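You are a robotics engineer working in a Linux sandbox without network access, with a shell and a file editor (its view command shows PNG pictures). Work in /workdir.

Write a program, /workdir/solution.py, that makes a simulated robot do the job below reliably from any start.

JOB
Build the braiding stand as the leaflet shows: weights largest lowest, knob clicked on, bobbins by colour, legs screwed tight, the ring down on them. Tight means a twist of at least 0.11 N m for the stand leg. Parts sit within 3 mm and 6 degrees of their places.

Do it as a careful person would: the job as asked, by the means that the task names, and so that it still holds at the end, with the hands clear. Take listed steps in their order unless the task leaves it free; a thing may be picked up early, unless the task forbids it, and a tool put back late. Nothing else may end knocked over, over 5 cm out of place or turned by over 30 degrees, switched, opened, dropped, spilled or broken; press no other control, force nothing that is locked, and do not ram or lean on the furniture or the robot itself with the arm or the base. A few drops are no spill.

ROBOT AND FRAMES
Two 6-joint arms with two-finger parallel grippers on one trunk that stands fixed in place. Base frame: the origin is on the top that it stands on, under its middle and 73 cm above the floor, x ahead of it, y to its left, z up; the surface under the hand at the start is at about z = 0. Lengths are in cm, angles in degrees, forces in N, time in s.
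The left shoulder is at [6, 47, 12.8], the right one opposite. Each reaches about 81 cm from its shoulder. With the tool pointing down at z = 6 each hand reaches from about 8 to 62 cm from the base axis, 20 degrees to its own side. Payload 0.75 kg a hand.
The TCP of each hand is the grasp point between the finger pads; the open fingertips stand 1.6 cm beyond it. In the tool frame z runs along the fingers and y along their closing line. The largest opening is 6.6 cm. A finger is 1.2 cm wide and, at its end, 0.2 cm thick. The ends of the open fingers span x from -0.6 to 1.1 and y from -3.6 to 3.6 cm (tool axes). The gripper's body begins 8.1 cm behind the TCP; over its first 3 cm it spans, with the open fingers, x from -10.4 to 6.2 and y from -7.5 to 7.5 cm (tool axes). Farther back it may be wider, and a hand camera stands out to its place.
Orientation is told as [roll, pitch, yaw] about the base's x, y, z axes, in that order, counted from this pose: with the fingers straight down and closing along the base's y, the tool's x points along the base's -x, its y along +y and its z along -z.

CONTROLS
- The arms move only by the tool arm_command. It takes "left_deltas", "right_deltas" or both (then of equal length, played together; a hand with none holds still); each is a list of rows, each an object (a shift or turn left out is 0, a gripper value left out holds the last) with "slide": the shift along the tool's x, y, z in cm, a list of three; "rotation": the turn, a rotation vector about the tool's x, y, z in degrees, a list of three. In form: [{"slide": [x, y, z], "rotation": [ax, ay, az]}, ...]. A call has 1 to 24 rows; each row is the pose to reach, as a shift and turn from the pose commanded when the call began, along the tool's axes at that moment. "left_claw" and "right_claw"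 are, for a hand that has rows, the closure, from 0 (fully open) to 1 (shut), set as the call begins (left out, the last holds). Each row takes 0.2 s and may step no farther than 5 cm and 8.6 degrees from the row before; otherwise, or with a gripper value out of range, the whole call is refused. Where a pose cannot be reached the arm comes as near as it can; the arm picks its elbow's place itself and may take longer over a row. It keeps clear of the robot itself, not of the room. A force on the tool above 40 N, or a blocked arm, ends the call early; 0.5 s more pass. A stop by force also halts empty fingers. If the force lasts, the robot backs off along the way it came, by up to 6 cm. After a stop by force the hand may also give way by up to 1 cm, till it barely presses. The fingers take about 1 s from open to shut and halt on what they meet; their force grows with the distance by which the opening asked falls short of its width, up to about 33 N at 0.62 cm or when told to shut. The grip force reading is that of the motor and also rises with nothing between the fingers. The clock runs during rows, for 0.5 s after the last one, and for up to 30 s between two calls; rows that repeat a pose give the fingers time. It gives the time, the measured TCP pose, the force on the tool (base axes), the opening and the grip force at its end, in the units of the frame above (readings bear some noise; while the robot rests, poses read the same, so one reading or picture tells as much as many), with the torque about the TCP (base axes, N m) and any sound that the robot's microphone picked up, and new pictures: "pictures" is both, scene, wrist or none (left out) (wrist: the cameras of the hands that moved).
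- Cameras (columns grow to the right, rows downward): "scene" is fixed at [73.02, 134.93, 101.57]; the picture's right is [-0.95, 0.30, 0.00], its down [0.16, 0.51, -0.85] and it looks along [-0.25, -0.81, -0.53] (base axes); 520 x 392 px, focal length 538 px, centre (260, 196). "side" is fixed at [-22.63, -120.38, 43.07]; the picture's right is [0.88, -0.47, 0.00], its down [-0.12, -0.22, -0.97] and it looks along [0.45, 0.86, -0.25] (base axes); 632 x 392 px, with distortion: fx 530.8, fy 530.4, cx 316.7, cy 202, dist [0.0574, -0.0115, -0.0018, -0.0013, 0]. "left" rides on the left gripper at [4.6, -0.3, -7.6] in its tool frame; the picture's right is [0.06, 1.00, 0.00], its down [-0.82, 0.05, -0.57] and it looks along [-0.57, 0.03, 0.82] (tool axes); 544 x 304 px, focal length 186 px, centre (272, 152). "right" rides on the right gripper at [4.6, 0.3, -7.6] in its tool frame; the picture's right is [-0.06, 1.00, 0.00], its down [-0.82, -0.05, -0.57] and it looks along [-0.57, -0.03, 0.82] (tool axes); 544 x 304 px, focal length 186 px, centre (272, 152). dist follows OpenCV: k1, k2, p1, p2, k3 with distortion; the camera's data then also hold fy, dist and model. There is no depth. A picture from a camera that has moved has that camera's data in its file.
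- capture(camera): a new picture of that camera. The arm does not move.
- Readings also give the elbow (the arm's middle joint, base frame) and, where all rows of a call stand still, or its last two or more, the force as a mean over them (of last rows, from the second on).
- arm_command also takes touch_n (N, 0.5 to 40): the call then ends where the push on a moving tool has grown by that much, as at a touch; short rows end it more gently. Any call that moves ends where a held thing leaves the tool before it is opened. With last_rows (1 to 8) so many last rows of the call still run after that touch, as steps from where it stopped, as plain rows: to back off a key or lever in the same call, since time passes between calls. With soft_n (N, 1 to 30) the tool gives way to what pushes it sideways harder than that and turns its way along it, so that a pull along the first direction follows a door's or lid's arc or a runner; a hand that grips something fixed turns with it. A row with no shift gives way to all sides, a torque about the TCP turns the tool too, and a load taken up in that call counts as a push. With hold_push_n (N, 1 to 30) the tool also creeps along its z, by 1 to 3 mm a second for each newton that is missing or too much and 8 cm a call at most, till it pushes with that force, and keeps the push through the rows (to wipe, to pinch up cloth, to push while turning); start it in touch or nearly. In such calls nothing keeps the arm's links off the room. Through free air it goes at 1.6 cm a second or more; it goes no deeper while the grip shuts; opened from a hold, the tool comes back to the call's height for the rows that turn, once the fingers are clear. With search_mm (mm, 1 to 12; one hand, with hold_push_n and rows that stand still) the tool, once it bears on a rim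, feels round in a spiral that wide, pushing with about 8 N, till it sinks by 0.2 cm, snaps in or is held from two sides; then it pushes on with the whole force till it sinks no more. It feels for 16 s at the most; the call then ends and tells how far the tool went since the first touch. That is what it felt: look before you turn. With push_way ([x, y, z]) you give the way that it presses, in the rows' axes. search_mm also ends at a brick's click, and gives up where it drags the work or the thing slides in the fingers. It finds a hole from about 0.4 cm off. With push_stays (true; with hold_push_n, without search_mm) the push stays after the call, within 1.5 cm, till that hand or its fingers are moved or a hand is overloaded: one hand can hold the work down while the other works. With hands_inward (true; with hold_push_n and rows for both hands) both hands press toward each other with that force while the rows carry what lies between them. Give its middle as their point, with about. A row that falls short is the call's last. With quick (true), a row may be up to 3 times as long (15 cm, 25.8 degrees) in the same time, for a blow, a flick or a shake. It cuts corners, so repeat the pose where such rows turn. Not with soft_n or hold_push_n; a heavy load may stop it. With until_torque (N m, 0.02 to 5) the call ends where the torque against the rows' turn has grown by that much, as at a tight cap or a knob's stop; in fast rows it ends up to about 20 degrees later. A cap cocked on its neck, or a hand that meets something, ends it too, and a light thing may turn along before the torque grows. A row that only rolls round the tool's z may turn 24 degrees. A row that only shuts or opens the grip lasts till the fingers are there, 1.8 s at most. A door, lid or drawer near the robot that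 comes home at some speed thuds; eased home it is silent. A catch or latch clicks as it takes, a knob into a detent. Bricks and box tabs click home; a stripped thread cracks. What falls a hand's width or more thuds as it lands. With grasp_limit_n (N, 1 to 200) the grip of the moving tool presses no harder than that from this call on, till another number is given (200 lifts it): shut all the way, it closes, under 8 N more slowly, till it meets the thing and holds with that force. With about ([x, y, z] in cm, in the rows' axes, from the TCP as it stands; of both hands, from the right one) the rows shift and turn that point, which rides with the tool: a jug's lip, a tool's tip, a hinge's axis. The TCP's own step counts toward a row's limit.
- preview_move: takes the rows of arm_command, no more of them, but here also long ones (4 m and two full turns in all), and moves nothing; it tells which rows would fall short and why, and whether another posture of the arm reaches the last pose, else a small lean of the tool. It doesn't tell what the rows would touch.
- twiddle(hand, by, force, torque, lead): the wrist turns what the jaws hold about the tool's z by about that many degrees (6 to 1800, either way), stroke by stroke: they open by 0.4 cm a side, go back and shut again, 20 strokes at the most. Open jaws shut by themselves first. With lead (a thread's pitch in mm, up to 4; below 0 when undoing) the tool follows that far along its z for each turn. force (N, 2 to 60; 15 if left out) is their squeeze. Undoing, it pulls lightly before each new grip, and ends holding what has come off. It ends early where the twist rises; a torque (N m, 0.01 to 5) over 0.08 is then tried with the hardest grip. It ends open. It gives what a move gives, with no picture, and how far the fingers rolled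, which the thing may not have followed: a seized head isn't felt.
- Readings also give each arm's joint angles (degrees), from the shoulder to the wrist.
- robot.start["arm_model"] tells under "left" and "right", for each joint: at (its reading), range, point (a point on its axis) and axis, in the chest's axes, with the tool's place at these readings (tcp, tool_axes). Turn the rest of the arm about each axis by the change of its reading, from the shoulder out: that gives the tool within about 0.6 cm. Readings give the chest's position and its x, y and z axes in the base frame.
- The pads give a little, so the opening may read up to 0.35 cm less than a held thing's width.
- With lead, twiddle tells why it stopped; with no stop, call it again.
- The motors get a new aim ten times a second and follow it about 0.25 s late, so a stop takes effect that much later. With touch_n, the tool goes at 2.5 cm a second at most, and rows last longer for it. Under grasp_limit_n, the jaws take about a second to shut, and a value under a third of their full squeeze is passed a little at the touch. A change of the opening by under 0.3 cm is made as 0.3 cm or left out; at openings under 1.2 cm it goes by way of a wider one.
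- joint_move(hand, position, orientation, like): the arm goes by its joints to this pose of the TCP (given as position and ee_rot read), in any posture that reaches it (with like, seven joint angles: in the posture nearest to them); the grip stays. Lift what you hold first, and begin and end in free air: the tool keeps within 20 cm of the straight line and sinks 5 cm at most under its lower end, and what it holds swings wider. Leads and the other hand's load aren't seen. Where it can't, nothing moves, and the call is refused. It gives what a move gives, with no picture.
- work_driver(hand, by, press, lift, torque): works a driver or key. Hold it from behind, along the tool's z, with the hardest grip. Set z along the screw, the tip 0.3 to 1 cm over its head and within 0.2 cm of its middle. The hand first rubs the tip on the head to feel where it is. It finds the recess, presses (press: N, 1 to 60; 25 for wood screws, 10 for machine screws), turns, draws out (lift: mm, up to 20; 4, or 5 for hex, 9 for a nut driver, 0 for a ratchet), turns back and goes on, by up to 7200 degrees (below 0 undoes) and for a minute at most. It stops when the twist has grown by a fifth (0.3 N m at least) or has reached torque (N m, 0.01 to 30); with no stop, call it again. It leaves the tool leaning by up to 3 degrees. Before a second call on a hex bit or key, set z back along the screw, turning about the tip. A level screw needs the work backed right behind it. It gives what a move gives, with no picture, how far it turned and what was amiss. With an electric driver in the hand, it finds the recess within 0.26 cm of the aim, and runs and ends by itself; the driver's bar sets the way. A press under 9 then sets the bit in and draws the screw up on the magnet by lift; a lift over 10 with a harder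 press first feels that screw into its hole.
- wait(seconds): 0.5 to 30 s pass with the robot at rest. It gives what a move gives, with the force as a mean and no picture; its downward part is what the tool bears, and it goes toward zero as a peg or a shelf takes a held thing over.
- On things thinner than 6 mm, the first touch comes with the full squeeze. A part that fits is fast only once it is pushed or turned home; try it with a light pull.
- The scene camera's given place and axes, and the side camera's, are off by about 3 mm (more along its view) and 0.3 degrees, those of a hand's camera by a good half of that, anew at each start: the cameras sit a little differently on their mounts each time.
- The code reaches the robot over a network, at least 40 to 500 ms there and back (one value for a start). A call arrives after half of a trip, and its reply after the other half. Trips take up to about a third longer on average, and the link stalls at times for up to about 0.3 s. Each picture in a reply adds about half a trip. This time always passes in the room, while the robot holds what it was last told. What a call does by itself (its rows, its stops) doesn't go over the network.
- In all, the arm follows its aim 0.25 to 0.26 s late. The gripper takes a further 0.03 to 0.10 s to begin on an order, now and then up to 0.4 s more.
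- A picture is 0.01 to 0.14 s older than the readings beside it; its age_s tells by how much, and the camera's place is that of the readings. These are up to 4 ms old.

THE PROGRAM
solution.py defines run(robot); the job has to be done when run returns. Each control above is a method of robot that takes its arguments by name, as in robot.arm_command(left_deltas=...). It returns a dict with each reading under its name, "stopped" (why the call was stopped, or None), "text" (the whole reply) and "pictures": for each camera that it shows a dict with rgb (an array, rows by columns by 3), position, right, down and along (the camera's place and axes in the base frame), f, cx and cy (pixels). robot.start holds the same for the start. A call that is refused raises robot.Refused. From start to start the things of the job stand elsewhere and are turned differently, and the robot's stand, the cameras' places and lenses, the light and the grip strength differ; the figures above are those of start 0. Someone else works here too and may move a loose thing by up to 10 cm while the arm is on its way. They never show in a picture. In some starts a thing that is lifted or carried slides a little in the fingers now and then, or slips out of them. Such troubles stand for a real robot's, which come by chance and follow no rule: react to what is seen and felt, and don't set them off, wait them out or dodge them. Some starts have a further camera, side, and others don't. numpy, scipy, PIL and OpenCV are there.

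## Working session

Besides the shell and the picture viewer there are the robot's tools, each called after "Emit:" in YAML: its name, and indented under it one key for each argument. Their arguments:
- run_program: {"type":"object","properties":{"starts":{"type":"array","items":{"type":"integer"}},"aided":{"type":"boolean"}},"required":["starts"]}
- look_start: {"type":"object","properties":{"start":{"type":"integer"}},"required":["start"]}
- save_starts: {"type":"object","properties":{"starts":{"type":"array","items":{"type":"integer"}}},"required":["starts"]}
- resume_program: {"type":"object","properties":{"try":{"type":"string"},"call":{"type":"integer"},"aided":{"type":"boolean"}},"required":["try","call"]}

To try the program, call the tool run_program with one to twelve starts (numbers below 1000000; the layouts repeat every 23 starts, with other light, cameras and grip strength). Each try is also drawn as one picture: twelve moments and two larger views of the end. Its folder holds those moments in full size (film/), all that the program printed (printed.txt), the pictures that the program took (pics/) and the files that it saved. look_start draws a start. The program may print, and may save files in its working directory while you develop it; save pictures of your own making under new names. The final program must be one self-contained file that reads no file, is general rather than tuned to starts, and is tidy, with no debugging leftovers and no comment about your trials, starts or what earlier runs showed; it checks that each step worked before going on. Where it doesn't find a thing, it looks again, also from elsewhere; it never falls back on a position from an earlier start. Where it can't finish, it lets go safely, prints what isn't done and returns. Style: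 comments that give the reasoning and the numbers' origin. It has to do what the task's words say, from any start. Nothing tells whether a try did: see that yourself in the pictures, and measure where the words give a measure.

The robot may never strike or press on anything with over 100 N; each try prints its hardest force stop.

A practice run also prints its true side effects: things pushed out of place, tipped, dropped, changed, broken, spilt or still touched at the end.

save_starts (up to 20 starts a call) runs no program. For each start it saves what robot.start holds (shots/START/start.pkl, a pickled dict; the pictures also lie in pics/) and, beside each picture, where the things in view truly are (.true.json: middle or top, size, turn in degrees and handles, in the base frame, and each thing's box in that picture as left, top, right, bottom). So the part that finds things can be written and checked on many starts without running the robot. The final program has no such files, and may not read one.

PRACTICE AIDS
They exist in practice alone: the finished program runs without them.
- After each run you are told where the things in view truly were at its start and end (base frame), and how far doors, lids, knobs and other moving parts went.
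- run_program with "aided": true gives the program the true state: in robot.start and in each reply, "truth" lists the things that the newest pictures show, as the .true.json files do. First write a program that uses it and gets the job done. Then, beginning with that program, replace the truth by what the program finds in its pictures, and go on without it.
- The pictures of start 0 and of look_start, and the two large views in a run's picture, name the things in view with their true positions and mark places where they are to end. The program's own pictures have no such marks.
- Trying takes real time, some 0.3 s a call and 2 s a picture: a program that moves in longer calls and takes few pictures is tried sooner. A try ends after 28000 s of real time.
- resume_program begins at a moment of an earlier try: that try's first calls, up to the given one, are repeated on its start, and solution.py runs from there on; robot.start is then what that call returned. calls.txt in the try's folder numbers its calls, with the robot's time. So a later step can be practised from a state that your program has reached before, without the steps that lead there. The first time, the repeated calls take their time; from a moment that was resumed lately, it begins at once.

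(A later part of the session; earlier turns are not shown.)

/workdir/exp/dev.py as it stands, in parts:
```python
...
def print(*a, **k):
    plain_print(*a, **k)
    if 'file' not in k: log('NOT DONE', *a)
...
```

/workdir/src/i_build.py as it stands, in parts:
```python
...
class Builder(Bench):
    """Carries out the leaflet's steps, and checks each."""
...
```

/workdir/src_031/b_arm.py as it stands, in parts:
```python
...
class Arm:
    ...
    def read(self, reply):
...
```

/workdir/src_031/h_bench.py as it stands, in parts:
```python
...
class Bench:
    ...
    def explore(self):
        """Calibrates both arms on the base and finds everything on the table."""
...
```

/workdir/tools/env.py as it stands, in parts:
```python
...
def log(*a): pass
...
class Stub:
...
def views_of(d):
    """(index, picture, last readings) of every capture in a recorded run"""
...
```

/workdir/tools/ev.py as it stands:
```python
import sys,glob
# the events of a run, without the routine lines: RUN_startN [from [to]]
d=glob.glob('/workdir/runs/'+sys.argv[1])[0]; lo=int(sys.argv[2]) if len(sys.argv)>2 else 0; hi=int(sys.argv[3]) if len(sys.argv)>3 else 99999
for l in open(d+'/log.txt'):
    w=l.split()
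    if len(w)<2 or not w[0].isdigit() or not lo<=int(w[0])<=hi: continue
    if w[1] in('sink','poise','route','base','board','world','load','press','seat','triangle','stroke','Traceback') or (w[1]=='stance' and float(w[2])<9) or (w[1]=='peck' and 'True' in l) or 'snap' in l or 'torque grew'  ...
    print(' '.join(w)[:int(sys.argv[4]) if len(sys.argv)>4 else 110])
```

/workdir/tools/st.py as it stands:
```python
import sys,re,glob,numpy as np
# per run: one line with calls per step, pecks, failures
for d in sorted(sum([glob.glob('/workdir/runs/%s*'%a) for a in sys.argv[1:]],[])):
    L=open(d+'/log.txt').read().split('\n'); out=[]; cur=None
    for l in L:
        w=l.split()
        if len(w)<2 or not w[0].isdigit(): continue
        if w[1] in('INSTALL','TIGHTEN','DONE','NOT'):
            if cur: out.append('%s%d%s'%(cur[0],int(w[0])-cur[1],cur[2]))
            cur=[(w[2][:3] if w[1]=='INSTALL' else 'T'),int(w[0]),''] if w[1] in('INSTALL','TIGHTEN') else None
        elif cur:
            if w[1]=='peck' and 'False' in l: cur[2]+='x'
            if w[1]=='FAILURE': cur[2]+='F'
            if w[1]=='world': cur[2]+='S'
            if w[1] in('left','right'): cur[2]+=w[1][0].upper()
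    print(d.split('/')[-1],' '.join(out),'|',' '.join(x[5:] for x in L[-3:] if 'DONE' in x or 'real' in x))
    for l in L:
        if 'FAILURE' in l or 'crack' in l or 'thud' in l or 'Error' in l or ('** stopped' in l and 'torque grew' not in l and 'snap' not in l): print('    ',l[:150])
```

Emit:
run_program:
  starts: [100,101,102,103,104,105,106,107,108,109,110,111]

```text
start 100: the program ran to its end; ended at 1073 s after 556 calls; force stops 0; side effects: none; picture: runs/032_start100/film.png
truly, at the start (base frame, cm): braiding stand base middle [25.3, -1.6, 4.1], turned -6.0 degrees; largest counterweight middle [49.5, -26.5, 0.6], turned -89.0 degrees; large counterweight middle [18.9, -33.8, 0.6], turned -27.0 degrees; small counterweight middle [39.5, -30.5, 0.6], turned -82.0 degrees; smallest counterweight middle [40.9, -16.6, 0.6], turned -179.0 degrees; braiding bobbin middle [31.5, -24.7, 1.8], turned -97.0 degrees; braiding bobbin middle [28.0, -37.9, 1.8], turned 49.0 degrees; braiding bobbin middle [25.7, -18.5, 1.8], turned -84.0 degrees; braiding bobbin middle [41.8, -23.7, 1.8], turned -8.0 degrees; braiding bobbin middle [42.9, -43.3, 1.8], turned 28.0 degrees; braiding bobbin middle [15.2, -19.8, 1.8], turned 79.0 degrees; braiding bobbin middle [29.5, -30.7, 1.8], turned -98.0 degrees; braiding bobbin middle [34.4, -18.7, 1.8], turned -98.0 degrees; top ring middle [41.8, 22.9, 0.8], turned -175.0 degrees; weight knob middle [56.9, -29.8, 1.1], turned 84.0 degrees; stand leg middle [27.4, 32.4, 8.7], turned -125.0 degrees
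truly, at the end (base frame, cm): braiding stand base middle [25.2, -1.9, 4.1], turned -7.0 degrees; largest counterweight middle [25.2, -2.0, 2.8], turned -7.0 degrees; large counterweight middle [25.2, -2.0, 4.0], turned 24.0 degrees; small counterweight middle [25.2, -1.9, 5.2], turned -64.0 degrees; smallest counterweight middle [25.2, -1.9, 6.4], turned 142.0 degrees; braiding bobbin middle [21.0, -10.7, 4.0], turned -121.0 degrees; braiding bobbin middle [29.4, 6.8, 4.0], turned 105.0 degrees; braiding bobbin middle [23.2, 7.7, 4.0], turned -90.0 degrees; braiding bobbin middle [27.1, -11.4, 4.0], turned 28.0 degrees; braiding bobbin middle [33.9, -6.2, 4.0], turned 75.0 degrees; braiding bobbin middle [16.5, 2.3, 4.0], turned 86.0 degrees; braiding bobbin middle [34.7, 0.0, 4.0], turned -83.0 degrees; braiding bobbin middle [15.7, -3.8, 4.0], turned -105.0 degrees; top ring middle [41.8, 22.9, 0.8], turned -175.0 degrees; weight knob middle [25.2, -1.9, 8.2], turned -165.0 degrees; stand leg middle [27.4, 32.4, 8.7], turned -125.0 degrees
Not done: 'float' object has no attribute 'astype'
Not mounted: leg, leg, leg, ring

start 101: the program ran to its end; ended at 1412 s after 826 calls; force stops 0; side effects: none; picture: runs/032_start101/film.png
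truly, at the start (base frame, cm): braiding stand base middle [29.0, 4.0, 4.1], turned -90.0 degrees; largest counterweight middle [49.4, -27.3, 0.6], turned -169.0 degrees; large counterweight middle [42.2, -15.1, 0.6], turned -98.0 degrees; small counterweight middle [34.7, -28.3, 0.6], turned -112.0 degrees; smallest counterweight middle [32.0, -36.9, 0.6], turned -114.0 degrees; braiding bobbin middle [24.1, -19.4, 1.8], turned 66.0 degrees; braiding bobbin middle [10.2, -35.0, 1.8], turned -27.0 degrees; braiding bobbin middle [15.2, -11.3, 1.8], turned 55.0 degrees; braiding bobbin middle [26.1, -28.6, 1.8], turned -77.0 degrees; braiding bobbin middle [12.4, -26.3, 1.8], turned -150.0 degrees; braiding bobbin middle [8.1, -9.2, 1.8], turned 106.0 degrees; braiding bobbin middle [9.0, -18.2, 1.8], turned -74.0 degrees; braiding bobbin middle [34.5, -13.6, 1.8], turned 36.0 degrees; top ring middle [36.4, 31.7, 0.8], turned -76.0 degrees; weight knob middle [25.6, -13.1, 1.1], turned 171.0 degrees; stand leg middle [16.3, 37.1, 8.7], turned -103.0 degrees
truly, at the end (base frame, cm): braiding stand base middle [29.0, 4.1, 4.1], turned -87.0 degrees; largest counterweight middle [29.0, 4.1, 2.8], turned -105.0 degrees; large counterweight middle [29.1, 4.1, 4.0], turned -33.0 degrees; small counterweight middle [29.0, 4.1, 5.2], turned -79.0 degrees; braiding bobbin middle [38.4, 1.4, 4.0], turned 71.0 degrees; braiding bobbin middle [19.7, 6.8, 4.0], turned 175.0 degrees; braiding bobbin middle [38.0, 7.6, 4.0], turned 97.0 degrees; braiding bobbin middle [19.9, 0.6, 4.0], turned -33.0 degrees; braiding bobbin middle [26.3, -5.2, 4.0], turned 168.0 degrees; braiding bobbin middle [31.7, 13.4, 4.0], turned 152.0 degrees; braiding bobbin middle [32.5, -5.0,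 4.0], turned -93.0 degrees; braiding bobbin middle [25.5, 13.1, 4.0], turned 70.0 degrees; top ring middle [29.0, 4.1, 16.0], turned -87.0 degrees; weight knob middle [29.0, 4.1, 8.2], turned 159.0 degrees; stand leg middle [24.8, 7.9, 9.5], turned -131.0 degrees; stand leg middle [32.8, 8.3, 9.5], turned -50.0 degrees

start 102: the program ran to its end; ended at 1473 s after 896 calls; force stops 0; side effects: none; picture: runs/032_start102/film.png
truly, at the start (base frame, cm): braiding stand base middle [35.7, 10.2, 4.1], turned -92.0 degrees; largest counterweight middle [41.5, -20.0, 0.6], turned -153.0 degrees; large counterweight middle [15.4, 6.2, 0.6], turned 108.0 degrees; small counterweight middle [9.9, -17.8, 0.6], turned -87.0 degrees; smallest counterweight middle [41.5, -12.2, 0.6], turned 47.0 degrees; braiding bobbin middle [33.1, -19.0, 1.8], turned 52.0 degrees; braiding bobbin middle [18.5, -32.8, 1.8], turned -23.0 degrees; braiding bobbin middle [14.6, -9.2, 1.8], turned 119.0 degrees; braiding bobbin middle [38.8, -29.7, 1.8], turned 89.0 degrees; braiding bobbin middle [46.1, -38.7, 1.8], turned -125.0 degrees; braiding bobbin middle [25.7, -20.0, 1.8], turned -75.0 degrees; braiding bobbin middle [18.5, -22.8, 1.8], turned 178.0 degrees; braiding bobbin middle [23.6, -7.7, 1.8], turned 13.0 degrees; top ring middle [37.4, 35.0, 0.8], turned -76.0 degrees; weight knob middle [49.4, -16.6, 1.1], turned -125.0 degrees; stand leg middle [9.4, 32.4, 8.7], turned -69.0 degrees
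truly, at the end (base frame, cm): braiding stand base middle [35.2, 10.7, 4.1], turned -93.0 degrees; largest counterweight middle [35.3, 10.7, 2.8], turned -95.0 degrees; large counterweight middle [35.3, 10.7, 4.0], turned 105.0 degrees; small counterweight middle [35.2, 10.8, 5.2], turned -45.0 degrees; braiding bobbin middle [44.2, 7.2, 4.0], turned 93.0 degrees; braiding bobbin middle [26.2, 14.2, 4.0], turned -100.0 degrees; braiding bobbin middle [44.6, 13.4, 4.0], turned 165.0 degrees; braiding bobbin middle [25.9, 8.0, 4.0], turned 132.0 degrees; braiding bobbin middle [31.7, 1.7, 4.0], turned -159.0 degrees; braiding bobbin middle [38.8, 19.7, 4.0], turned -33.0 degrees; braiding bobbin middle [37.9, 1.4, 4.0], turned 169.0 degrees; braiding bobbin middle [32.5, 20.0, 4.0], turned 40.0 degrees; top ring middle [35.3, 10.7, 16.0], turned -93.0 degrees; stand leg middle [31.4, 14.9, 9.5], turned -25.0 degrees; stand leg middle [39.4, 14.5, 9.5], turned -57.0 degrees; stand leg middle [31.1, 6.9, 9.5], turned -34.0 degrees

start 103: the program ran to its end; ended at 1551 s after 849 calls; force stops 0; side effects: none; picture: runs/032_start103/film.png
truly, at the start (base frame, cm): braiding stand base middle [33.2, -0.1, 4.1], turned -3.0 degrees; largest counterweight middle [40.2, -45.9, 0.6], turned 83.0 degrees; large counterweight middle [38.6, -30.3, 0.6], turned 19.0 degrees; small counterweight middle [20.2, -17.7, 0.6], turned -89.0 degrees; smallest counterweight middle [42.8, -20.1, 0.6], turned -76.0 degrees; braiding bobbin middle [27.1, -29.3, 1.8], turned -100.0 degrees; braiding bobbin middle [20.1, -42.1, 1.8], turned -52.0 degrees; braiding bobbin middle [26.0, -19.1, 1.8], turned -142.0 degrees; braiding bobbin middle [32.5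, -32.5, 1.8], turned -87.0 degrees; braiding bobbin middle [26.8, -35.7, 1.8], turned -154.0 degrees; braiding bobbin middle [8.3, -22.9, 1.8], turned -45.0 degrees; braiding bobbin middle [21.3, -25.4, 1.8], turned 87.0 degrees; braiding bobbin middle [32.6, -20.6, 1.8], turned -55.0 degrees; top ring middle [41.0, 24.0, 0.8], turned -70.0 degrees; weight knob middle [50.7, -30.3, 1.1], turned -151.0 degrees; stand leg middle [21.0, 36.0, 8.7], turned -74.0 degrees
truly, at the end (base frame, cm): braiding stand base middle [32.9, 0.1, 4.1], turned -2.0 degrees; largest counterweight middle [32.9, 0.2, 2.8], turned 170.0 degrees; large counterweight middle [32.9, 0.1, 4.0], turned 60.0 degrees; small counterweight middle [32.9, 0.2, 5.2], turned -30.0 degrees; smallest counterweight middle [32.9, 0.1, 6.4], turned -63.0 degrees; braiding bobbin middle [36.4, 9.2, 4.0], turned -105.0 degrees; braiding bobbin middle [29.4, -9.0, 4.0], turned -40.0 degrees; braiding bobbin middle [30.2, 9.4, 4.0], turned -98.0 degrees; braiding bobbin middle [35.6, -9.2, 4.0], turned -9.0 degrees; braiding bobbin middle [42.0, -3.4, 4.0], turned -126.0 degrees; braiding bobbin middle [23.9, 3.6, 4.0], turned -76.0 degrees; braiding bobbin middle [23.6, -2.6, 4.0], turned 95.0 degrees; braiding bobbin middle [42.2, 2.8, 4.0], turned -55.0 degrees; top ring middle [32.9, 0.1, 16.0], turned 178.0 degrees; weight knob middle [32.9, 0.1, 8.2], turned -123.0 degrees; stand leg middle [36.8, -4.0, 9.5], turned -82.0 degrees

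start 104: the program ran to its end; ended at 1674 s after 887 calls; force stops 0; side effects: none; picture: runs/032_start104/film.png
truly, at the start (base frame, cm): braiding stand base middle [32.7, -0.4, 4.1], turned -88.0 degrees; largest counterweight middle [7.3, -17.1, 0.6], turned 65.0 degrees; large counterweight middle [23.5, -22.6, 0.6], turned -168.0 degrees; small counterweight middle [43.0, -43.3, 0.6], turned 73.0 degrees; smallest counterweight middle [42.4, -18.1, 0.6], turned 19.0 degrees; braiding bobbin middle [41.2, -25.0, 1.8], turned 116.0 degrees; braiding bobbin middle [22.8, -43.3, 1.8], turned 79.0 degrees; braiding bobbin middle [13.9, -5.6, 1.8], turned 53.0 degrees; braiding bobbin middle [31.4, -24.3, 1.8], turned -43.0 degrees; braiding bobbin middle [31.0, -39.4, 1.8], turned -108.0 degrees; braiding bobbin middle [25.7, -33.3, 1.8], turned -171.0 degrees; braiding bobbin middle [18.9, -37.9, 1.8], turned -1.0 degrees; braiding bobbin middle [33.6, -16.5, 1.8], turned 160.0 degrees; top ring middle [41.1, 28.0, 0.8], turned -75.0 degrees; weight knob middle [57.4, -28.0, 1.1], turned 4.0 degrees; stand leg middle [25.6, 36.7, 8.7], turned -97.0 degrees
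truly, at the end (base frame, cm): braiding stand base middle [32.1, -1.0, 4.1], turned -89.0 degrees; largest counterweight middle [32.1, -1.0, 2.8], turned 66.0 degrees; large counterweight middle [32.1, -1.0, 4.0], turned -121.0 degrees; small counterweight middle [32.1, -1.0, 5.2], turned 135.0 degrees; smallest counterweight middle [32.1, -1.0, 6.4], turned 20.0 degrees; braiding bobbin middle [41.3, -3.9, 4.0], turned 138.0 degrees; braiding bobbin middle [22.8, 1.9, 4.0], turned 159.0 degrees; braiding bobbin middle [41.3, 2.3, 4.0], turned 55.0 degrees; braiding bobbin middle [23.0, -4.3, 4.0], turned 9.0 degrees; braiding bobbin middle [29.3, -10.2, 4.0], turned -101.0 degrees; braiding bobbin middle [35.0, 8.3, 4.0], turned -152.0 degrees; braiding bobbin middle [35.5, -10.1, 4.0], turned 19.0 degrees; braiding bobbin middle [28.8, 8.1, 4.0], turned 162.0 degrees; top ring middle [32.1, -1.1, 16.0], turned -179.0 degrees; stand leg middle [36.2, -4.9, 9.5], turned -113.0 degrees; stand leg middle [28.2, -5.1, 9.5], turned -111.0 degrees

start 105: the program ran to its end; ended at 1711 s after 922 calls; force stops 0; side effects: none; picture: runs/032_start105/film.png
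truly, at the start (base frame, cm): braiding stand base middle [35.2, 9.2, 4.1], turned -89.0 degrees; largest counterweight middle [41.7, -28.7, 0.6], turned -106.0 degrees; large counterweight middle [6.6, -23.6, 0.6], turned 114.0 degrees; small counterweight middle [49.2, -24.0, 0.6], turned -118.0 degrees; smallest counterweight middle [44.4, -9.5, 0.6], turned -161.0 degrees; braiding bobbin middle [51.6, -17.0, 1.8], turned 17.0 degrees; braiding bobbin middle [13.7, -29.6, 1.8], turned -26.0 degrees; braiding bobbin middle [11.2, 2.8, 1.8], turned -12.0 degrees; braiding bobbin middle [28.1, -27.6, 1.8], turned 82.0 degrees; braiding bobbin middle [43.2, -39.6, 1.8], turned -170.0 degrees; braiding bobbin middle [34.0, -20.0, 1.8], turned 46.0 degrees; braiding bobbin middle [12.4, -17.3, 1.8], turned -86.0 degrees; braiding bobbin middle [29.8, -10.8, 1.8], turned 29.0 degrees; top ring middle [40.4, 36.0, 0.8], turned -83.0 degrees; weight knob middle [54.5, -29.7, 1.1], turned -100.0 degrees; stand leg middle [10.7, 32.8, 8.7], turned -74.0 degrees
truly, at the end (base frame, cm): braiding stand base middle [35.4, 9.2, 4.1], turned -90.0 degrees; largest counterweight middle [35.3, 9.2, 2.8], turned -32.0 degrees; large counterweight middle [35.3, 9.2, 4.0], turned 44.0 degrees; small counterweight middle [35.4, 9.2, 5.2], turned -104.0 degrees; smallest counterweight middle [35.4, 9.2, 6.4], turned -147.0 degrees; braiding bobbin middle [44.6, 6.2, 4.0], turned 62.0 degrees; braiding bobbin middle [26.1, 12.2, 4.0], turned -124.0 degrees; braiding bobbin middle [44.6, 12.4, 4.0], turned 93.0 degrees; braiding bobbin middle [26.2, 6.0, 4.0], turned 97.0 degrees; braiding bobbin middle [38.4, 18.4, 4.0], turned -111.0 degrees; braiding bobbin middle [32.3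, 0.0, 4.0], turned 8.0 degrees; braiding bobbin middle [38.5, 0.0, 4.0], turned -97.0 degrees; braiding bobbin middle [32.3, 18.3, 4.0], turned 53.0 degrees; top ring middle [35.4, 9.1, 16.0], turned -89.0 degrees; weight knob middle [35.4, 9.2, 8.2], turned -50.0 degrees; stand leg middle [39.4, 13.2, 9.5], turned -60.0 degrees

start 106: the program ran to its end; ended at 1676 s after 854 calls; force stops 0; side effects: none; picture: runs/032_start106/film.png
truly, at the start (base frame, cm): braiding stand base middle [32.7, 10.0, 4.1], turned -88.0 degrees; largest counterweight middle [9.4, -17.1, 0.6], turned 8.0 degrees; large counterweight middle [60.2, -24.2, 0.6], turned 103.0 degrees; small counterweight middle [44.0, -10.4, 0.6], turned -32.0 degrees; smallest counterweight middle [25.2, -33.7, 0.6], turned -46.0 degrees; braiding bobbin middle [24.9, -12.1, 1.8], turned 87.0 degrees; braiding bobbin middle [18.5, -27.0, 1.8], turned 77.0 degrees; braiding bobbin middle [9.8, -1.0, 1.8], turned -117.0 degrees; braiding bobbin middle [33.4, -14.9, 1.8], turned -71.0 degrees; braiding bobbin middle [45.1, -29.6, 1.8], turned -118.0 degrees; braiding bobbin middle [19.5, -18.8, 1.8], turned 113.0 degrees; braiding bobbin middle [32.3, -27.6, 1.8], turned -110.0 degrees; braiding bobbin middle [22.1, -6.4, 1.8], turned -125.0 degrees; top ring middle [37.4, 34.6, 0.8], turned -74.0 degrees; weight knob middle [50.5, -17.8, 1.1], turned 118.0 degrees; stand leg middle [22.2, 43.1, 8.7], turned -73.0 degrees
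truly, at the end (base frame, cm): braiding stand base middle [32.9, 9.9, 4.1], turned -87.0 degrees; largest counterweight middle [32.9, 9.9, 2.8], turned 12.0 degrees; large counterweight middle [32.9, 9.9, 4.0], turned 106.0 degrees; small counterweight middle [32.9, 9.9, 5.2], turned -14.0 degrees; smallest counterweight middle [32.9, 9.9, 6.4], turned 31.0 degrees; braiding bobbin middle [42.2, 7.2, 4.0], turned 86.0 degrees; braiding bobbin middle [23.6, 12.5, 4.0], turned 140.0 degrees; braiding bobbin middle [41.9, 13.4, 4.0], turned 23.0 degrees; braiding bobbin middle [23.9, 6.3, 4.0], turned -35.0 degrees; braiding bobbin middle [30.3, 0.5, 4.0], turned -118.0 degrees; braiding bobbin middle [35.5, 19.2, 4.0], turned -167.0 degrees; braiding bobbin middle [36.5, 0.8, 4.0], turned -78.0 degrees; braiding bobbin middle [29.4, 18.9, 4.0], turned -95.0 degrees; top ring middle [32.9, 9.8, 16.0], turned -87.0 degrees; weight knob middle [32.9, 9.9, 8.2], turned 151.0 degrees; stand leg middle [28.7, 13.6, 9.5], turned -116.0 degrees

start 107: the program ran to its end; ended at 1686 s after 843 calls; force stops 0; side effects: none; picture: runs/032_start107/film.png
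truly, at the start (base frame, cm): braiding stand base middle [34.4, -1.4, 4.1], turned -90.0 degrees; largest counterweight middle [6.5, -21.5, 0.6], turned -148.0 degrees; large counterweight middle [42.1, -20.4, 0.6], turned -100.0 degrees; small counterweight middle [50.4, -30.9, 0.6], turned 35.0 degrees; smallest counterweight middle [22.9, -48.4, 0.6], turned 41.0 degrees; braiding bobbin middle [29.0, -25.0, 1.8], turned 113.0 degrees; braiding bobbin middle [19.5, -35.7, 1.8], turned -86.0 degrees; braiding bobbin middle [13.6, -9.5, 1.8], turned -110.0 degrees; braiding bobbin middle [37.9, -28.3, 1.8], turned -85.0 degrees; braiding bobbin middle [32.2, -38.9, 1.8], turned -91.0 degrees; braiding bobbin middle [17.3, -22.7, 1.8], turned 178.0 degrees; braiding bobbin middle [26.2, -32.9, 1.8], turned -126.0 degrees; braiding bobbin middle [30.5, -18.5, 1.8], turned -117.0 degrees; top ring middle [40.8, 27.6, 0.8], turned 1.0 degrees; weight knob middle [41.5, -36.8, 1.1], turned -78.0 degrees; stand leg middle [12.7, 29.7, 8.7], turned -93.0 degrees
truly, at the end (base frame, cm): braiding stand base middle [34.0, -1.9, 4.1], turned -91.0 degrees; largest counterweight middle [34.0, -1.9, 2.8], turned -150.0 degrees; large counterweight middle [34.0, -1.9, 4.0], turned -58.0 degrees; small counterweight middle [34.0, -1.9, 5.2], turned 78.0 degrees; smallest counterweight middle [34.0, -1.9, 6.4], turned 71.0 degrees; braiding bobbin middle [43.2, -5.2, 4.0], turned 127.0 degrees; braiding bobbin middle [24.9, 1.4, 4.0], turned -55.0 degrees; braiding bobbin middle [43.3, 1.1, 4.0], turned -68.0 degrees; braiding bobbin middle [24.7, -4.8, 4.0], turned -39.0 degrees; braiding bobbin middle [37.3, 7.2, 4.0], turned -39.0 degrees; braiding bobbin middle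 [30.8, -11.1, 4.0], turned 126.0 degrees; braiding bobbin middle [36.9, -11.1, 4.0], turned -114.0 degrees; braiding bobbin middle [31.1, 7.4, 4.0], turned -98.0 degrees; top ring middle [34.1, -1.9, 16.0], turned -91.0 degrees; weight knob middle [34.0, -1.9, 8.2], turned -34.0 degrees; stand leg middle [30.0, -5.8, 9.5], turned -91.0 degrees

start 108: the program ran to its end; ended at 1539 s after 912 calls; force stops 0; side effects: none; picture: runs/032_start108/film.png
truly, at the start (base frame, cm): braiding stand base middle [29.0, -1.4, 4.1], turned 85.0 degrees; largest counterweight middle [42.7, -32.3, 0.6], turned -86.0 degrees; large counterweight middle [19.9, -46.9, 0.6], turned 70.0 degrees; small counterweight middle [43.2, -18.8, 0.6], turned -121.0 degrees; smallest counterweight middle [41.4, -46.2, 0.6], turned 90.0 degrees; braiding bobbin middle [31.9, -24.5, 1.8], turned -83.0 degrees; braiding bobbin middle [27.0, -42.4, 1.8], turned 95.0 degrees; braiding bobbin middle [21.1, -20.2, 1.8], turned -88.0 degrees; braiding bobbin middle [32.4, -34.4, 1.8], turned -124.0 degrees; braiding bobbin middle [35.4, -46.7, 1.8], turned -124.0 degrees; braiding bobbin middle [3.8, -17.0, 1.8], turned 101.0 degrees; braiding bobbin middle [19.4, -32.8, 1.8], turned -97.0 degrees; braiding bobbin middle [32.3, -18.2, 1.8], turned -89.0 degrees; top ring middle [41.1, 26.4, 0.8], turned -88.0 degrees; weight knob middle [36.3, -40.5, 1.1], turned -92.0 degrees; stand leg middle [23.0, 37.8, 8.7], turned -99.0 degrees
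truly, at the end (base frame, cm): braiding stand base middle [28.6, -1.8, 4.1], turned 86.0 degrees; largest counterweight middle [28.6, -1.8, 2.8], turned -17.0 degrees; large counterweight middle [28.5, -1.8, 4.0], turned 144.0 degrees; small counterweight middle [28.6, -1.8, 5.2], turned -96.0 degrees; smallest counterweight middle [28.6, -1.8, 6.4], turned 146.0 degrees; braiding bobbin middle [19.6, 1.9, 4.0], turned -56.0 degrees; braiding bobbin middle [37.5, -5.5, 4.0], turned 134.0 degrees; braiding bobbin middle [37.9, 0.7, 4.0], turned -103.0 degrees; braiding bobbin middle [19.2, -4.3, 4.0], turned -86.0 degrees; braiding bobbin middle [32.3, 7.1, 4.0], turned -36.0 degrees; braiding bobbin middle [24.9, -10.8, 4.0], turned 3.0 degrees; braiding bobbin middle [31.1, -11.2, 4.0], turned -89.0 degrees; braiding bobbin middle [26.2, 7.6, 4.0], turned -52.0 degrees; top ring middle [28.6, -1.9, 16.0], turned 176.0 degrees; weight knob middle [28.6, -1.8, 8.2], turned -125.0 degrees; stand leg middle [32.3, -6.1, 9.5], turned -103.0 degrees

start 109: the program ran to its end; ended at 1485 s after 859 calls; force stops 0; side effects: none; picture: runs/032_start109/film.png
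truly, at the start (base frame, cm): braiding stand base middle [26.4, 5.1, 4.1], turned -84.0 degrees; largest counterweight middle [8.9, -26.1, 0.6], turned 110.0 degrees; large counterweight middle [59.7, -25.0, 0.6], turned 150.0 degrees; small counterweight middle [41.1, -23.9, 0.6], turned 81.0 degrees; smallest counterweight middle [8.6, -9.3, 0.6], turned 102.0 degrees; braiding bobbin middle [35.1, -21.0, 1.8], turned -95.0 degrees; braiding bobbin middle [19.5, -36.3, 1.8], turned 148.0 degrees; braiding bobbin middle [17.5, -14.4, 1.8], turned 149.0 degrees; braiding bobbin middle [46.2, -17.7, 1.8], turned 137.0 degrees; braiding bobbin middle [46.8, -43.1, 1.8], turned -30.0 degrees; braiding bobbin middle [28.2, -16.9, 1.8], turned -118.0 degrees; braiding bobbin middle [35.1, -30.3, 1.8], turned -147.0 degrees; braiding bobbin middle [38.7, -11.9, 1.8], turned -78.0 degrees; top ring middle [40.4, 32.0, 0.8], turned -99.0 degrees; weight knob middle [50.2, -31.7, 1.1], turned 179.0 degrees; stand leg middle [25.9, 40.8, 8.7], turned -92.0 degrees
truly, at the end (base frame, cm): braiding stand base middle [26.6, 4.6, 4.1], turned -82.0 degrees; largest counterweight middle [26.6, 4.6, 2.8], turned 118.0 degrees; large counterweight middle [26.5, 4.6, 4.0], turned -172.0 degrees; small counterweight middle [26.5, 4.6, 5.2], turned 176.0 degrees; smallest counterweight middle [26.6, 4.6, 6.4], turned 110.0 degrees; braiding bobbin middle [36.1, 2.9, 4.0], turned -78.0 degrees; braiding bobbin middle [17.0, 6.3, 4.0], turned -180.0 degrees; braiding bobbin middle [35.2, 9.0, 4.0], turned 172.0 degrees; braiding bobbin middle [17.9, 0.2, 4.0], turned 175.0 degrees; braiding bobbin middle [24.8, -5.0, 4.0], turned -29.0 degrees; braiding bobbin middle [28.3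, 14.1, 4.0], turned -105.0 degrees; braiding bobbin middle [31.0, -4.0, 4.0], turned -109.0 degrees; braiding bobbin middle [22.2, 13.3, 4.0], turned -29.0 degrees; top ring middle [26.6, 4.6, 16.0], turned -172.0 degrees; weight knob middle [26.6, 4.6, 8.2], turned -114.0 degrees; stand leg middle [22.0, 8.0, 9.5], turned -145.0 degrees

start 110: the program ran to its end; ended at 1693 s after 844 calls; force stops 0; side effects: none; picture: runs/032_start110/film.png
truly, at the start (base frame, cm): braiding stand base middle [27.8, -1.8, 4.1], turned 89.0 degrees; largest counterweight middle [46.2, -48.2, 0.6], turned -165.0 degrees; large counterweight middle [53.6, -33.1, 0.6], turned 147.0 degrees; small counterweight middle [15.6, -34.1, 0.6], turned 124.0 degrees; smallest counterweight middle [47.4, -24.5, 0.6], turned 44.0 degrees; braiding bobbin middle [42.2, -18.9, 1.8], turned -103.0 degrees; braiding bobbin middle [19.0, -41.2, 1.8], turned -87.0 degrees; braiding bobbin middle [17.5, -19.0, 1.8], turned 112.0 degrees; braiding bobbin middle [37.3, -34.3, 1.8], turned 117.0 degrees; braiding bobbin middle [26.2, -43.3, 1.8], turned -18.0 degrees; braiding bobbin middle [26.7, -20.7, 1.8], turned 11.0 degrees; braiding bobbin middle [29.4, -32.7, 1.8], turned 4.0 degrees; braiding bobbin middle [45.6, -8.1, 1.8], turned 167.0 degrees; top ring middle [36.7, 23.9, 0.8], turned -64.0 degrees; weight knob middle [60.5, -27.0, 1.1], turned 160.0 degrees; stand leg middle [15.9, 33.8, 8.7], turned -80.0 degrees
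truly, at the end (base frame, cm): braiding stand base middle [27.7, -2.2, 4.1], turned 89.0 degrees; largest counterweight middle [27.6, -2.2, 2.8], turned -136.0 degrees; large counterweight middle [27.7, -2.2, 4.0], turned 175.0 degrees; small counterweight middle [27.6, -2.2, 5.2], turned 105.0 degrees; smallest counterweight middle [27.6, -2.1, 6.4], turned 119.0 degrees; braiding bobbin middle [36.8, -5.3, 4.0], turned -99.0 degrees; braiding bobbin middle [18.5, 1.0, 4.0], turned 20.0 degrees; braiding bobbin middle [36.8, 0.8, 4.0], turned 94.0 degrees; braiding bobbin middle [18.5, -5.2, 4.0], turned 160.0 degrees; braiding bobbin middle [24.4, -11.3, 4.0], turned -19.0 degrees; braiding bobbin middle [30.9, 7.0, 4.0], turned 39.0 degrees; braiding bobbin middle [24.7, 7.1, 4.0], turned 51.0 degrees; braiding bobbin middle [30.6, -11.4, 4.0], turned 170.0 degrees; top ring middle [27.7, -2.3, 16.0], turned 179.0 degrees; weight knob middle [27.7, -2.2, 8.2], turned -171.0 degrees; stand leg middle [31.6, -6.2, 9.5], turned -105.0 degrees

start 111: the program ran to its end; ended at 1581 s after 856 calls; force stops 0; side effects: none; picture: runs/032_start111/film.png
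truly, at the start (base frame, cm): braiding stand base middle [36.9, -0.7, 4.1], turned -84.0 degrees; largest counterweight middle [48.3, -43.9, 0.6], turned 176.0 degrees; large counterweight middle [11.7, -2.5, 0.6], turned 30.0 degrees; small counterweight middle [47.9, -23.9, 0.6], turned 167.0 degrees; smallest counterweight middle [40.1, -44.6, 0.6], turned 72.0 degrees; braiding bobbin middle [38.8, -25.6, 1.8], turned -100.0 degrees; braiding bobbin middle [23.2, -37.8, 1.8], turned 55.0 degrees; braiding bobbin middle [14.9, -10.6, 1.8], turned -137.0 degrees; braiding bobbin middle [21.7, -24.3, 1.8], turned 2.0 degrees; braiding bobbin middle [37.1, -35.2, 1.8], turned 114.0 degrees; braiding bobbin middle [12.3, -26.1, 1.8], turned 174.0 degrees; braiding bobbin middle [30.8, -35.4, 1.8], turned -76.0 degrees; braiding bobbin middle [30.9, -20.0, 1.8], turned -85.0 degrees; top ring middle [40.1, 31.3, 0.8], turned 107.0 degrees; weight knob middle [56.4, -30.9, 1.1], turned 13.0 degrees; stand leg middle [24.4, 33.5, 8.7], turned -109.0 degrees
truly, at the end (base frame, cm): braiding stand base middle [36.6, -0.8, 4.1], turned -85.0 degrees; largest counterweight middle [36.5, -0.9, 2.8], turned -89.0 degrees; large counterweight middle [36.5, -0.8, 4.0], turned -39.0 degrees; small counterweight middle [36.5, -0.8, 5.2], turned 174.0 degrees; braiding bobbin middle [46.0, -3.0, 4.0], turned -62.0 degrees; braiding bobbin middle [27.2, 1.4, 4.0], turned 87.0 degrees; braiding bobbin middle [45.4, 3.2, 4.0], turned -122.0 degrees; braiding bobbin middle [27.7, -4.8, 4.0], turned -18.0 degrees; braiding bobbin middle [34.4, -10.2, 4.0], turned 134.0 degrees; braiding bobbin middle [38.7, 8.6, 4.0], turned 164.0 degrees; braiding bobbin middle [40.5, -9.6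, 4.0], turned -40.0 degrees; braiding bobbin middle [32.6, 8.0, 4.0], turned -64.0 degrees; top ring middle [36.6, -0.9, 16.0], turned 6.0 degrees; weight knob middle [36.6, -0.8, 8.2], turned 33.0 degrees; stand leg middle [40.9, -4.4, 9.5], turned -104.0 degrees; stand leg middle [33.0, -5.2, 9.5], turned -119.0 degrees
```

```bash
cd /workdir; python3 tools/st.py 032 | cut -c1-260; awk '$1>=500 || !($1+0)' runs/032_start100/log.txt | grep -v "poise\|route\|sink" | tail -42 | cut -c1-150
```

```text
032_start100 lar28R lar26R sma28R sma27R kno32R yel27R yel39SR red29R red27R gre29R gre27R blu29R blu28R leg31L T47 leg36S | DONE real 810 cpu 107
     AttributeError: 'float' object has no attribute 'astype'
032_start101 lar32R lar30R sma28R sma34RR kno30R yel31L yel30R red29R red28R gre32R gre27R blu30L blu25R leg36Lx T48 leg36Lx T47 leg32L T45 leg29L T46 rin57L | DONE real 1117 cpu 86
032_start102 lar31R lar28L sma35L sma33R kno40R yel31L yel36R red31R red39R gre32L gre34R blu54RL blu31R leg35L T49 leg34L T45 leg47Lxx T45 leg29L T46 rin47L | DONE real 1121 cpu 88
032_start103 lar26R lar30R sma28R sma29R kno30R yel32R yel30RR red30R red31R gre30R gre27R blu30R blu25R leg46Lx T52 leg32L T49 leg32L T44 leg30L T61 rin61L | DONE real 1170 cpu 83
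032_start104 lar29R lar36R sma28R sma31R kno35R yel29L yel31R red27R red30R gre30R gre32R blu38Rx blu39Rx leg33L T47 leg46Lxx T46 leg41Lx T46 leg50Lxx T46 rin53L | DONE real 1251 cpu 90
032_start105 lar54RFSR lar33R sma30R sma27R kno73Rxxxx yel32L yel30R red29R red29R gre35L gre32R blu55RL blu29RR leg31L T64 leg30L T43 leg30L T46 leg30L T43 rin53L | DONE real 1269 cpu 95
       75 ** stopped: stopped in row 5 (right hand): the held thing left the tool; the commanded pose is now the measured one heard: None
       75 FAILURE the right arm was stopped: stopped in row 5 (right hand): the held thing left the tool; the commanded pose is now the measured one
032_start106 lar29L lar29R sma27R sma31R kno35R yel34L yel34R red34L red30R gre30L gre33R blu35L blu35R leg42Lx T48 leg38Lx T44 leg27L T46 leg36Lx T47 rin46L | DONE real 1228 cpu 86
032_start107 lar35R lar30R sma31R sma30R kno32R yel43Lx yel33R red26R red29R gre26R gre29R blu27R blu26R leg32R T47 leg32L T45 leg32L T49 leg29L T46 rin70Lxx | DONE real 1249 cpu 88
032_start108 lar25R lar31R sma30R sma27R kno32R yel33R yel29R red29R red37RSR gre28R gre29R blu29R blu27R leg33L T50 leg31L T47 leg34L T46 leg46LF T49 rin126LFSLF | DONE real 1176 cpu 98
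      718 FAILURE the leg does not reach its seat
      802 ** stopped: stopped in row 5 (left hand): the held thing left the tool; the commanded pose is now the measured one heard: None
      802 FAILURE the left arm was stopped: stopped in row 5 (left hand): the held thing left the tool; the commanded pose is now the measured one
      861 FAILURE the ring does not reach its seat
032_start109 lar32R lar31R sma30R sma34L kno35R yel37L yel33R red29R red34R gre32R gre29R blu32R blu30R leg40Lx T46 leg30L T49 leg33L T45 leg39Lx T44 rin51L | DONE real 1140 cpu 85
032_start110 lar32R lar44RSR sma28R sma30R kno35R yel33R yel27R red28R red37RFR gre27R gre32R blu37RF blu27R leg31L T46 leg31L T47 leg33L T44 leg28L T46 rin57L | DONE real 1247 cpu 88
      326 FAILURE the right arm fell short of a pose
      433 FAILURE the base is not where it was
032_start111 lar34R lar34R sma34R sma32R kno35R yel40L yel33R red28R red31R gre30R gre25R blu33R blu29R leg33L T51 leg34L T48 leg30L T54 leg28L T44 rin52L | DONE real 1208 cpu 85
 501   stroke False [ 62.37  23.47  78.3   -2.71  77.04 142.61] [-0.02 -0.07 11.82] 2.07
 506   base 0.90 156 [ 0.05  0.04  0.04  0.01 -0.18  0.19]
 511 ** stopped: stopped in row 6 (right hand): the torque grew by the amount asked; the commanded pose is now the measured one heard: None
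 511   stroke True [62.2  23.63 78.3  -2.46 77.08 81.01] [ 0.05 -0.01 11.69] 2.07
 515    twist [0.18 0.23 0.16 0.11] 1.9 
 518 INSTALL leg [-4.  -4.   2.2]
 544   stray [21.35 24.68  0.11] 0.83 275 0
 544 world [('ring', [41.8, 22.6, -0.2], 1.0), ('leg', [21.3, 24.7, 0.1], 0.83)]
 544  move 53.6 relay 56.8 [21.35 24.68  0.11] 0
 554 Traceback (most recent call last):
  File "solution.py", line 2111, in run
    builder.build()
    ~~~~~~~~~~~~~^^
  File "solution.py", line 2102, in build
    self.install(LEG, (*at, BOARD_TOP), STUD_TOP)
    ~~~~~~~~~~~~^^^^^^^^^^^^^^^^^^^^^^^^^^^^^^^^^
  File "solution.py", line 1963, in install
    misses, (part, move, direct) = 0, self.choose(kind, seat, top)
                                      ~~~~~~~~~~~^^^^^^^^^^^^^^^^^
  File "solution.py", line 1950, in choose
    self.search_for(kind, self.leads.get(kind), self.effort)
    ~~~~~~~~~~~~~~~^^^^^^^^^^^^^^^^^^^^^^^^^^^^^^^^^^^^^^^^^
  File "solution.py", line 1625, in search_for
    self.note_large_parts(wide)
    ~~~~~~~~~~~~~~~~~~~~~^^^^^^
  File "solution.py", line 1567, in note_large_parts
    for place, worth in find_legs(views):
                        ~~~~~~~~~^^^^^^^
  File "solution.py", line 994, in find_legs
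    score = blurred(votes / (count + .5), 1.2)
  File "solution.py", line 923, in blurred
    return cv2.GaussianBlur(values.astype(np.float32), (0, 0), sigma)
                            ^^^^^^^^^^^^^
AttributeError: 'float' object has no attribute 'astype'

 554 NOT DONE Not done: 'float' object has no attribute 'astype'
 554 NOT DONE Not mounted: leg, leg, leg, ring
 556 DONE
 556 real 810 cpu 107
```

```bash
cd /workdir && grep -E "world|board|triangle" runs/032_start100/log.txt | cut -c1-420; python3 tools/ev.py 032_start100 436 470; awk '$1>=700' runs/032_start108/log.txt | grep -v "poise\|route\|stroke\| base\|torque grew" | cut -c1-130 | awk '$1<735 || $1>785' | head -90; python3 - <<'EOF'
import cv2,numpy as np,glob
w=[cv2.imread(f) for f in sorted(glob.glob('/workdir/runs/032_start100/s*world.jpg'))]
cv2.imwrite('/workdir/view/a.png',np.hstack(w))
EOF
```

```text
   3 board [25. -1. 84.] 0.77
  29 board [28. -1. 81.] 0.85
  40 triangle [-0.01 -0.04 -0.04  0.31]
  64 world [('leg', [18.0, 19.0, 1.4], 0.79), ('small weight', [38.7, -30.9, -0.0], 0.92), ('largest weight', [48.7, -26.9, 0.0], 0.92), ('smallest weight', [40.4, -17.1, -0.0], 0.9), ('yellow bobbin', [25.0, -18.6, -0.0], 0.88), ('yellow bobbin', [41.1, -24.1, -0.0], 0.88), ('large weight', [18.1, -34.0, 0.1], 0.87), ('green bobbin', [28.7, -30.9, 0.1], 0.87), ('knob', [56.3, -30.5, -0.0], 0.86), ('green bobbin', [3
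 242 world [('leg', [18.0, 19.0, 1.4], 0.79), ('green bobbin', [28.7, -30.9, 0.1], 0.87), ('red bobbin', [27.0, -38.0, 0.0], 0.82), ('blue bobbin', [14.7, -19.9, -0.1], 0.78), ('blue bobbin', [42.1, -43.4, -0.0], 0.72), ('green bobbin', [34.1, -18.7, 0.1], 0.88), ('red bobbin', [31.1, -24.8, -0.1], 0.72), ('yellow bobbin', [41.5, -24.0, -0.1], 0.9)]
 544 world [('ring', [41.8, 22.6, -0.2], 1.0), ('leg', [21.3, 24.7, 0.1], 0.83)]
440 INSTALL leg [ 4. -4. 2.2]
440 move 41.9 relay 44.9 [18. 19. 1.4] 0
440 left lean 20 [ -70.32 6.84 106.63 6.24 86.31 -160.71] [-66.36 32.55 65.01 -0.15 62.91 1.77]
444 close leg 0.88 139 [18.15 19.24 1.39] 0
451 grip 2.06 [0.21 0. 0. 0. 1. 0. ]
 700    sink 11.51 F 2
 702  grip 2.06 [-0.1   0.    0.01  0.   -1.1  -0.  ]
 703   stance 0.1 best 0.1
 705   load 0.54 91 [ 1.6  -0.18  1.11  0.86  8.44 -0.  ] 2.06
 705   stance 0.2 best 0.1
 707   load 0.62 106 [ 0.85  0.04  0.37 -0.21  3.8  -0.  ] 2.06
 707   stance 0.3 best 0.3
 714    sink 2.45 F -0
 714  peck [-0. -0.] True [ 0.05 -0.02] [ 0.15 -0.    0.25]
 715    sink 2.40 F 5
 716    sink 2.40 F 8
 718   load 0.80 154 [ 1.81  0.27 -0.35 -1.35  9.31 -0.  ] 2.06
 718  seat [ 1.7   0.21 -0.12] 
 718 FAILURE the leg does not reach its seat
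 721 board [29.5 -2.   0. ] 0.45
 721   stance 1.1 best 1.1
 723   load 0.71 136 [-0.04  0.1   0.23 -0.54 -0.53  0.  ] 2.05
 723   stance 1.0 best 1.0
 725   load 0.73 141 [ 0.07  0.03 -0.02 -0.12  0.36  0.  ] 2.05
 725   stance 1.1 best 1.1
 729    sink 3.18 F 2
 730    sink 2.72 F -2
 730  peck [-0. -0.] True [ 0.03 -0.03] [0.17 0.06 0.52]
 731    sink 2.66 F 5
 732    sink 2.66 F 7
 734   load 0.75 139 [-0.29  0.06  0.1  -0.3  -1.54  0.  ] 2.06
 734  seat [-0.06  0.02  0.02] 
 786 INSTALL ring [ 0.   0.  15.2]
 786  move 0.1 relay 0.1 [41.23 26.29  0.14] 0
 786   left lean 0 [-37.97  20.94 102.69   0.75  57.27 -13.87] [-68.17  28.57  59.78   0.75  92.53  51.9 ]
 795   close ring 0.88 359 [41.59 26.23  0.1 ] 0
 798    sink 1.35 F 3
 799    sink 0.94 F 0
 801  grip 5.49 [-0.14  0.   -0.04  0.   -0.7   0.34]
 802 ** stopped: stopped in row 5 (left hand): the held thing left the tool; the commanded pose is now the measured one heard: Non
 802 FAILURE the left arm was stopped: stopped in row 5 (left hand): the held thing left the tool; the commanded pose is now the m
 808 board [29.5 -2.5  0. ] 0.77
 829 world [('smallest weight', [23.9, -66.3, -0.1], 0.62), ('smallest weight', [23.8, -60.1, -0.0], 0.56), ('ring', [41.0, 26.3, 
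 829  move 0.1 relay 0.1 [41.02 26.29  0.08] 0
 829   left lean 0 [-38.06  21.21 102.39   0.75  57.31 -17.18] [-68.17  28.53  59.86   0.75  92.5   51.66]
 833   close ring 0.87 353 [40.99 26.21  0.12] 0
 836    sink 1.34 F 2
 837    sink 0.79 F 1
 839  grip 5.49 [-0.12  0.   -0.2   0.   -0.97  0.23]
 840   stance 0.2 best 0.2
 843   load 0.74 241 [ 0.59 -0.01 -0.01  0.79  0.12 -3.68] 5.49
 843   stance 0.2 best 0.2
 845   load 0.75 245 [-0.01  0.01 -0.01  0.1   0.12 -0.08] 5.49
 845   stance 0.2 best 0.2
 851    sink 16.63 F -2
 852    sink 16.30 F -3
 853    sink 16.10 F -2
 854    sink 15.90 F 0
 854  peck [-0. -0.] True [0.13 0.02] [ 0.04 -0.05  0.7 ]
 855    sink 15.50 F -3
 856    sink 15.50 F 1
 857    sink 15.34 F 2
 858    sink 15.27 F 8
 859    sink 15.22 F 9
 861   load 0.72 228 [-0.02  0.02 -0.19 -1.42 -0.85  0.05] 5.49
 861  seat [-0.04 -0.04  0.7 ] 
 861 FAILURE the ring does not reach its seat
 864 board [ 54.  -68.5   0. ] 0.15
 866 board [ 14. -60.  87.] 0.08
 868 board [ 52. -70.  72.] 0.12
 870 board [ 29.5 -17.    9. ] 0.08
 872 board [28. -6.  0.] 0.28
 874 board [ 52.5 -70.   75. ] 0.15
 876 board [ 30.5 -33.5   3. ] 0.09
 876   stance 0.3 best 0.3
 878   load 0.74 236 [ 0.01  0.   -0.    0.01  0.13  0.02] 5.49
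 878   stance 0.3 best 0.3
 880   load 0.74 234 [-0.    0.    0.    0.04  0.04  0.01] 5.49
 880   stance 0.3 best 0.3
 885    sink 16.67 F 1
 886    sink 16.11 F 0
 887    sink 15.70 F -2
 887  peck [-0. -0.] True [-0.05 -0.04] [ 0.03 -0.12  0.5 ]
 888    sink 15.54 F 1
 889    sink 15.46 F 4
 890    sink 15.37 F 5
 891    sink 15.33 F 10
 892    sink 15.21 F 10
 893    sink 15.21 F 16
 894    sink 15.21 F 16
 896   load 0.70 212 [ 0.01  0.   -0.19 -1.26 -1.71 -0.28] 5.52
 896  seat [-0.04 -0.04  0.17] 
 903    sink 17.30 F 1
 904    sink 16.86 F -1
 905    sink 16.67 F 2
```

View /workdir/view/a.png

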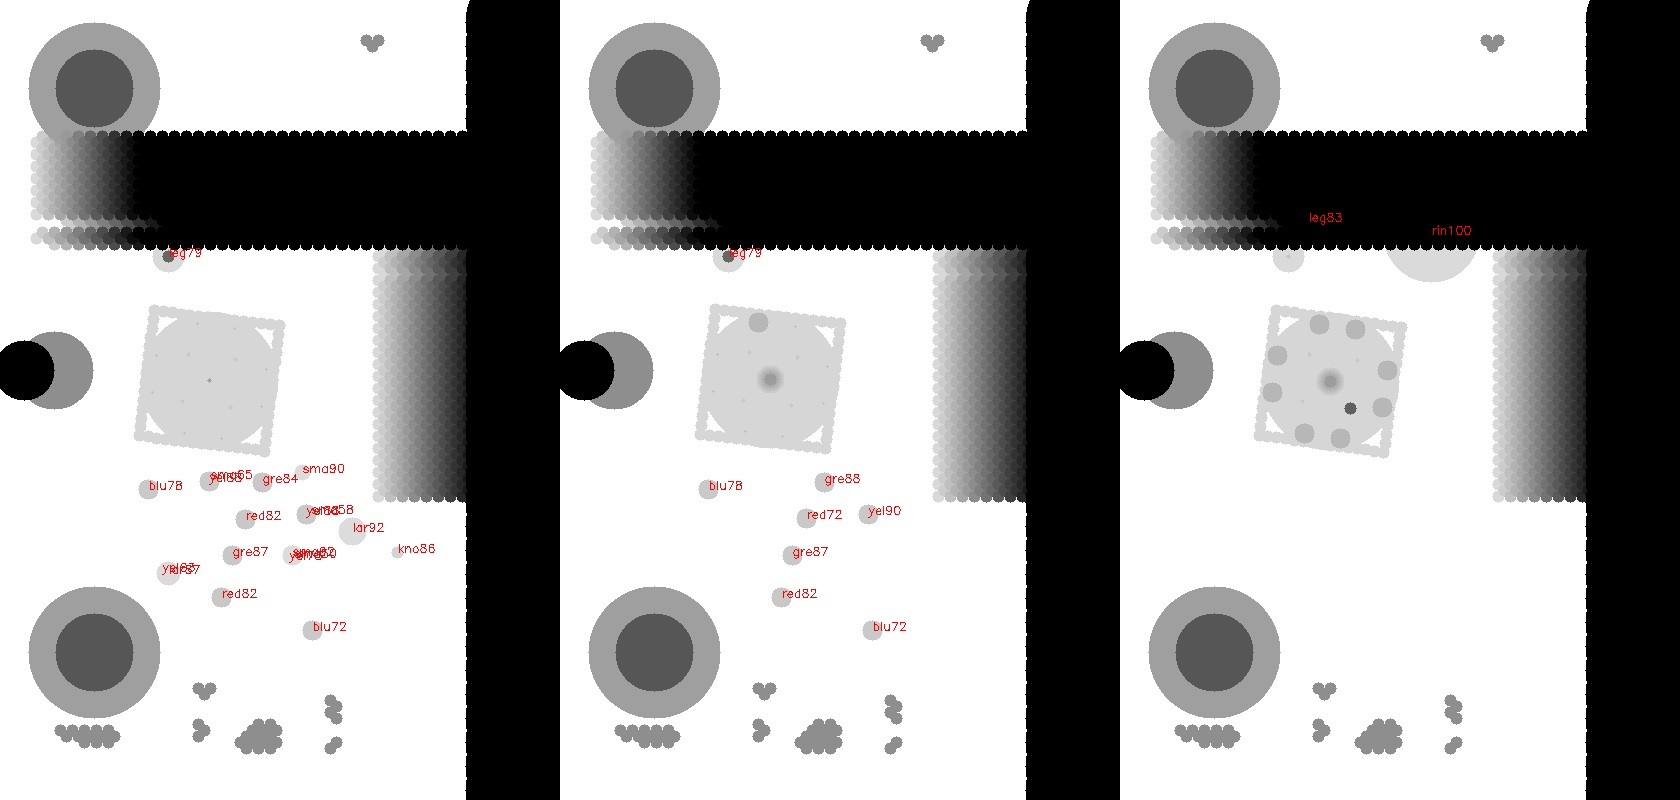

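```bash
cd /workdir && cat > tools/t56.py <<'EOF'
exec(open('/workdir/tools/env.py').read())
import pickle,os
def explored(d):
    """the views that explore() used, with the calibration at its end (approx: first recorded state)"""
    r,arms,vs=views_of(d); B=Builder(Stub(r['start'])); k=min(r['states']); B.calibration.state[:]=r['states'][k]['state']
    end=[int(l.split()[0]) for l in open(d+'/log.txt') if ' world ' in l][0]
    tri=[int(l.split()[0]) for l in open(d+'/log.txt') if ' triangle ' in l][0]
    for v in vs: v.arm=B.left if v.arm.side=='left' else B.right
    L=[v for v in vs if v.i<end and v.arm is B.left][-11:-5]; R=[v for v in vs if tri<=v.i<end and v.arm is B.right]
    return B,L,R
if __name__=='__main__':
    B,L,R=explored('runs/'+sys.argv[1])
    ims=[v.rgb[...,::-1] for v in L]
    cv2.imwrite('view/a.png',np.vstack([np.hstack(ims[:3]),np.hstack(ims[3:6])]))
    for v in L: print(v.table,np.exp(v.table)-10)
EOF
python3 tools/t56.py 032_start100
```

```text
[5.14 5.21 5.11] [160.5  173.6  154.85]
[5.22 5.27 5.15] [174.23 185.   163.2 ]
[5.32 5.37 5.24] [193.95 204.57 178.84]
[5.12 5.19 5.07] [157.67 168.95 149.75]
[5.11 5.18 5.06] [156.48 168.4  147.89]
[5.12 5.19 5.07] [157.94 169.95 148.84]
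```

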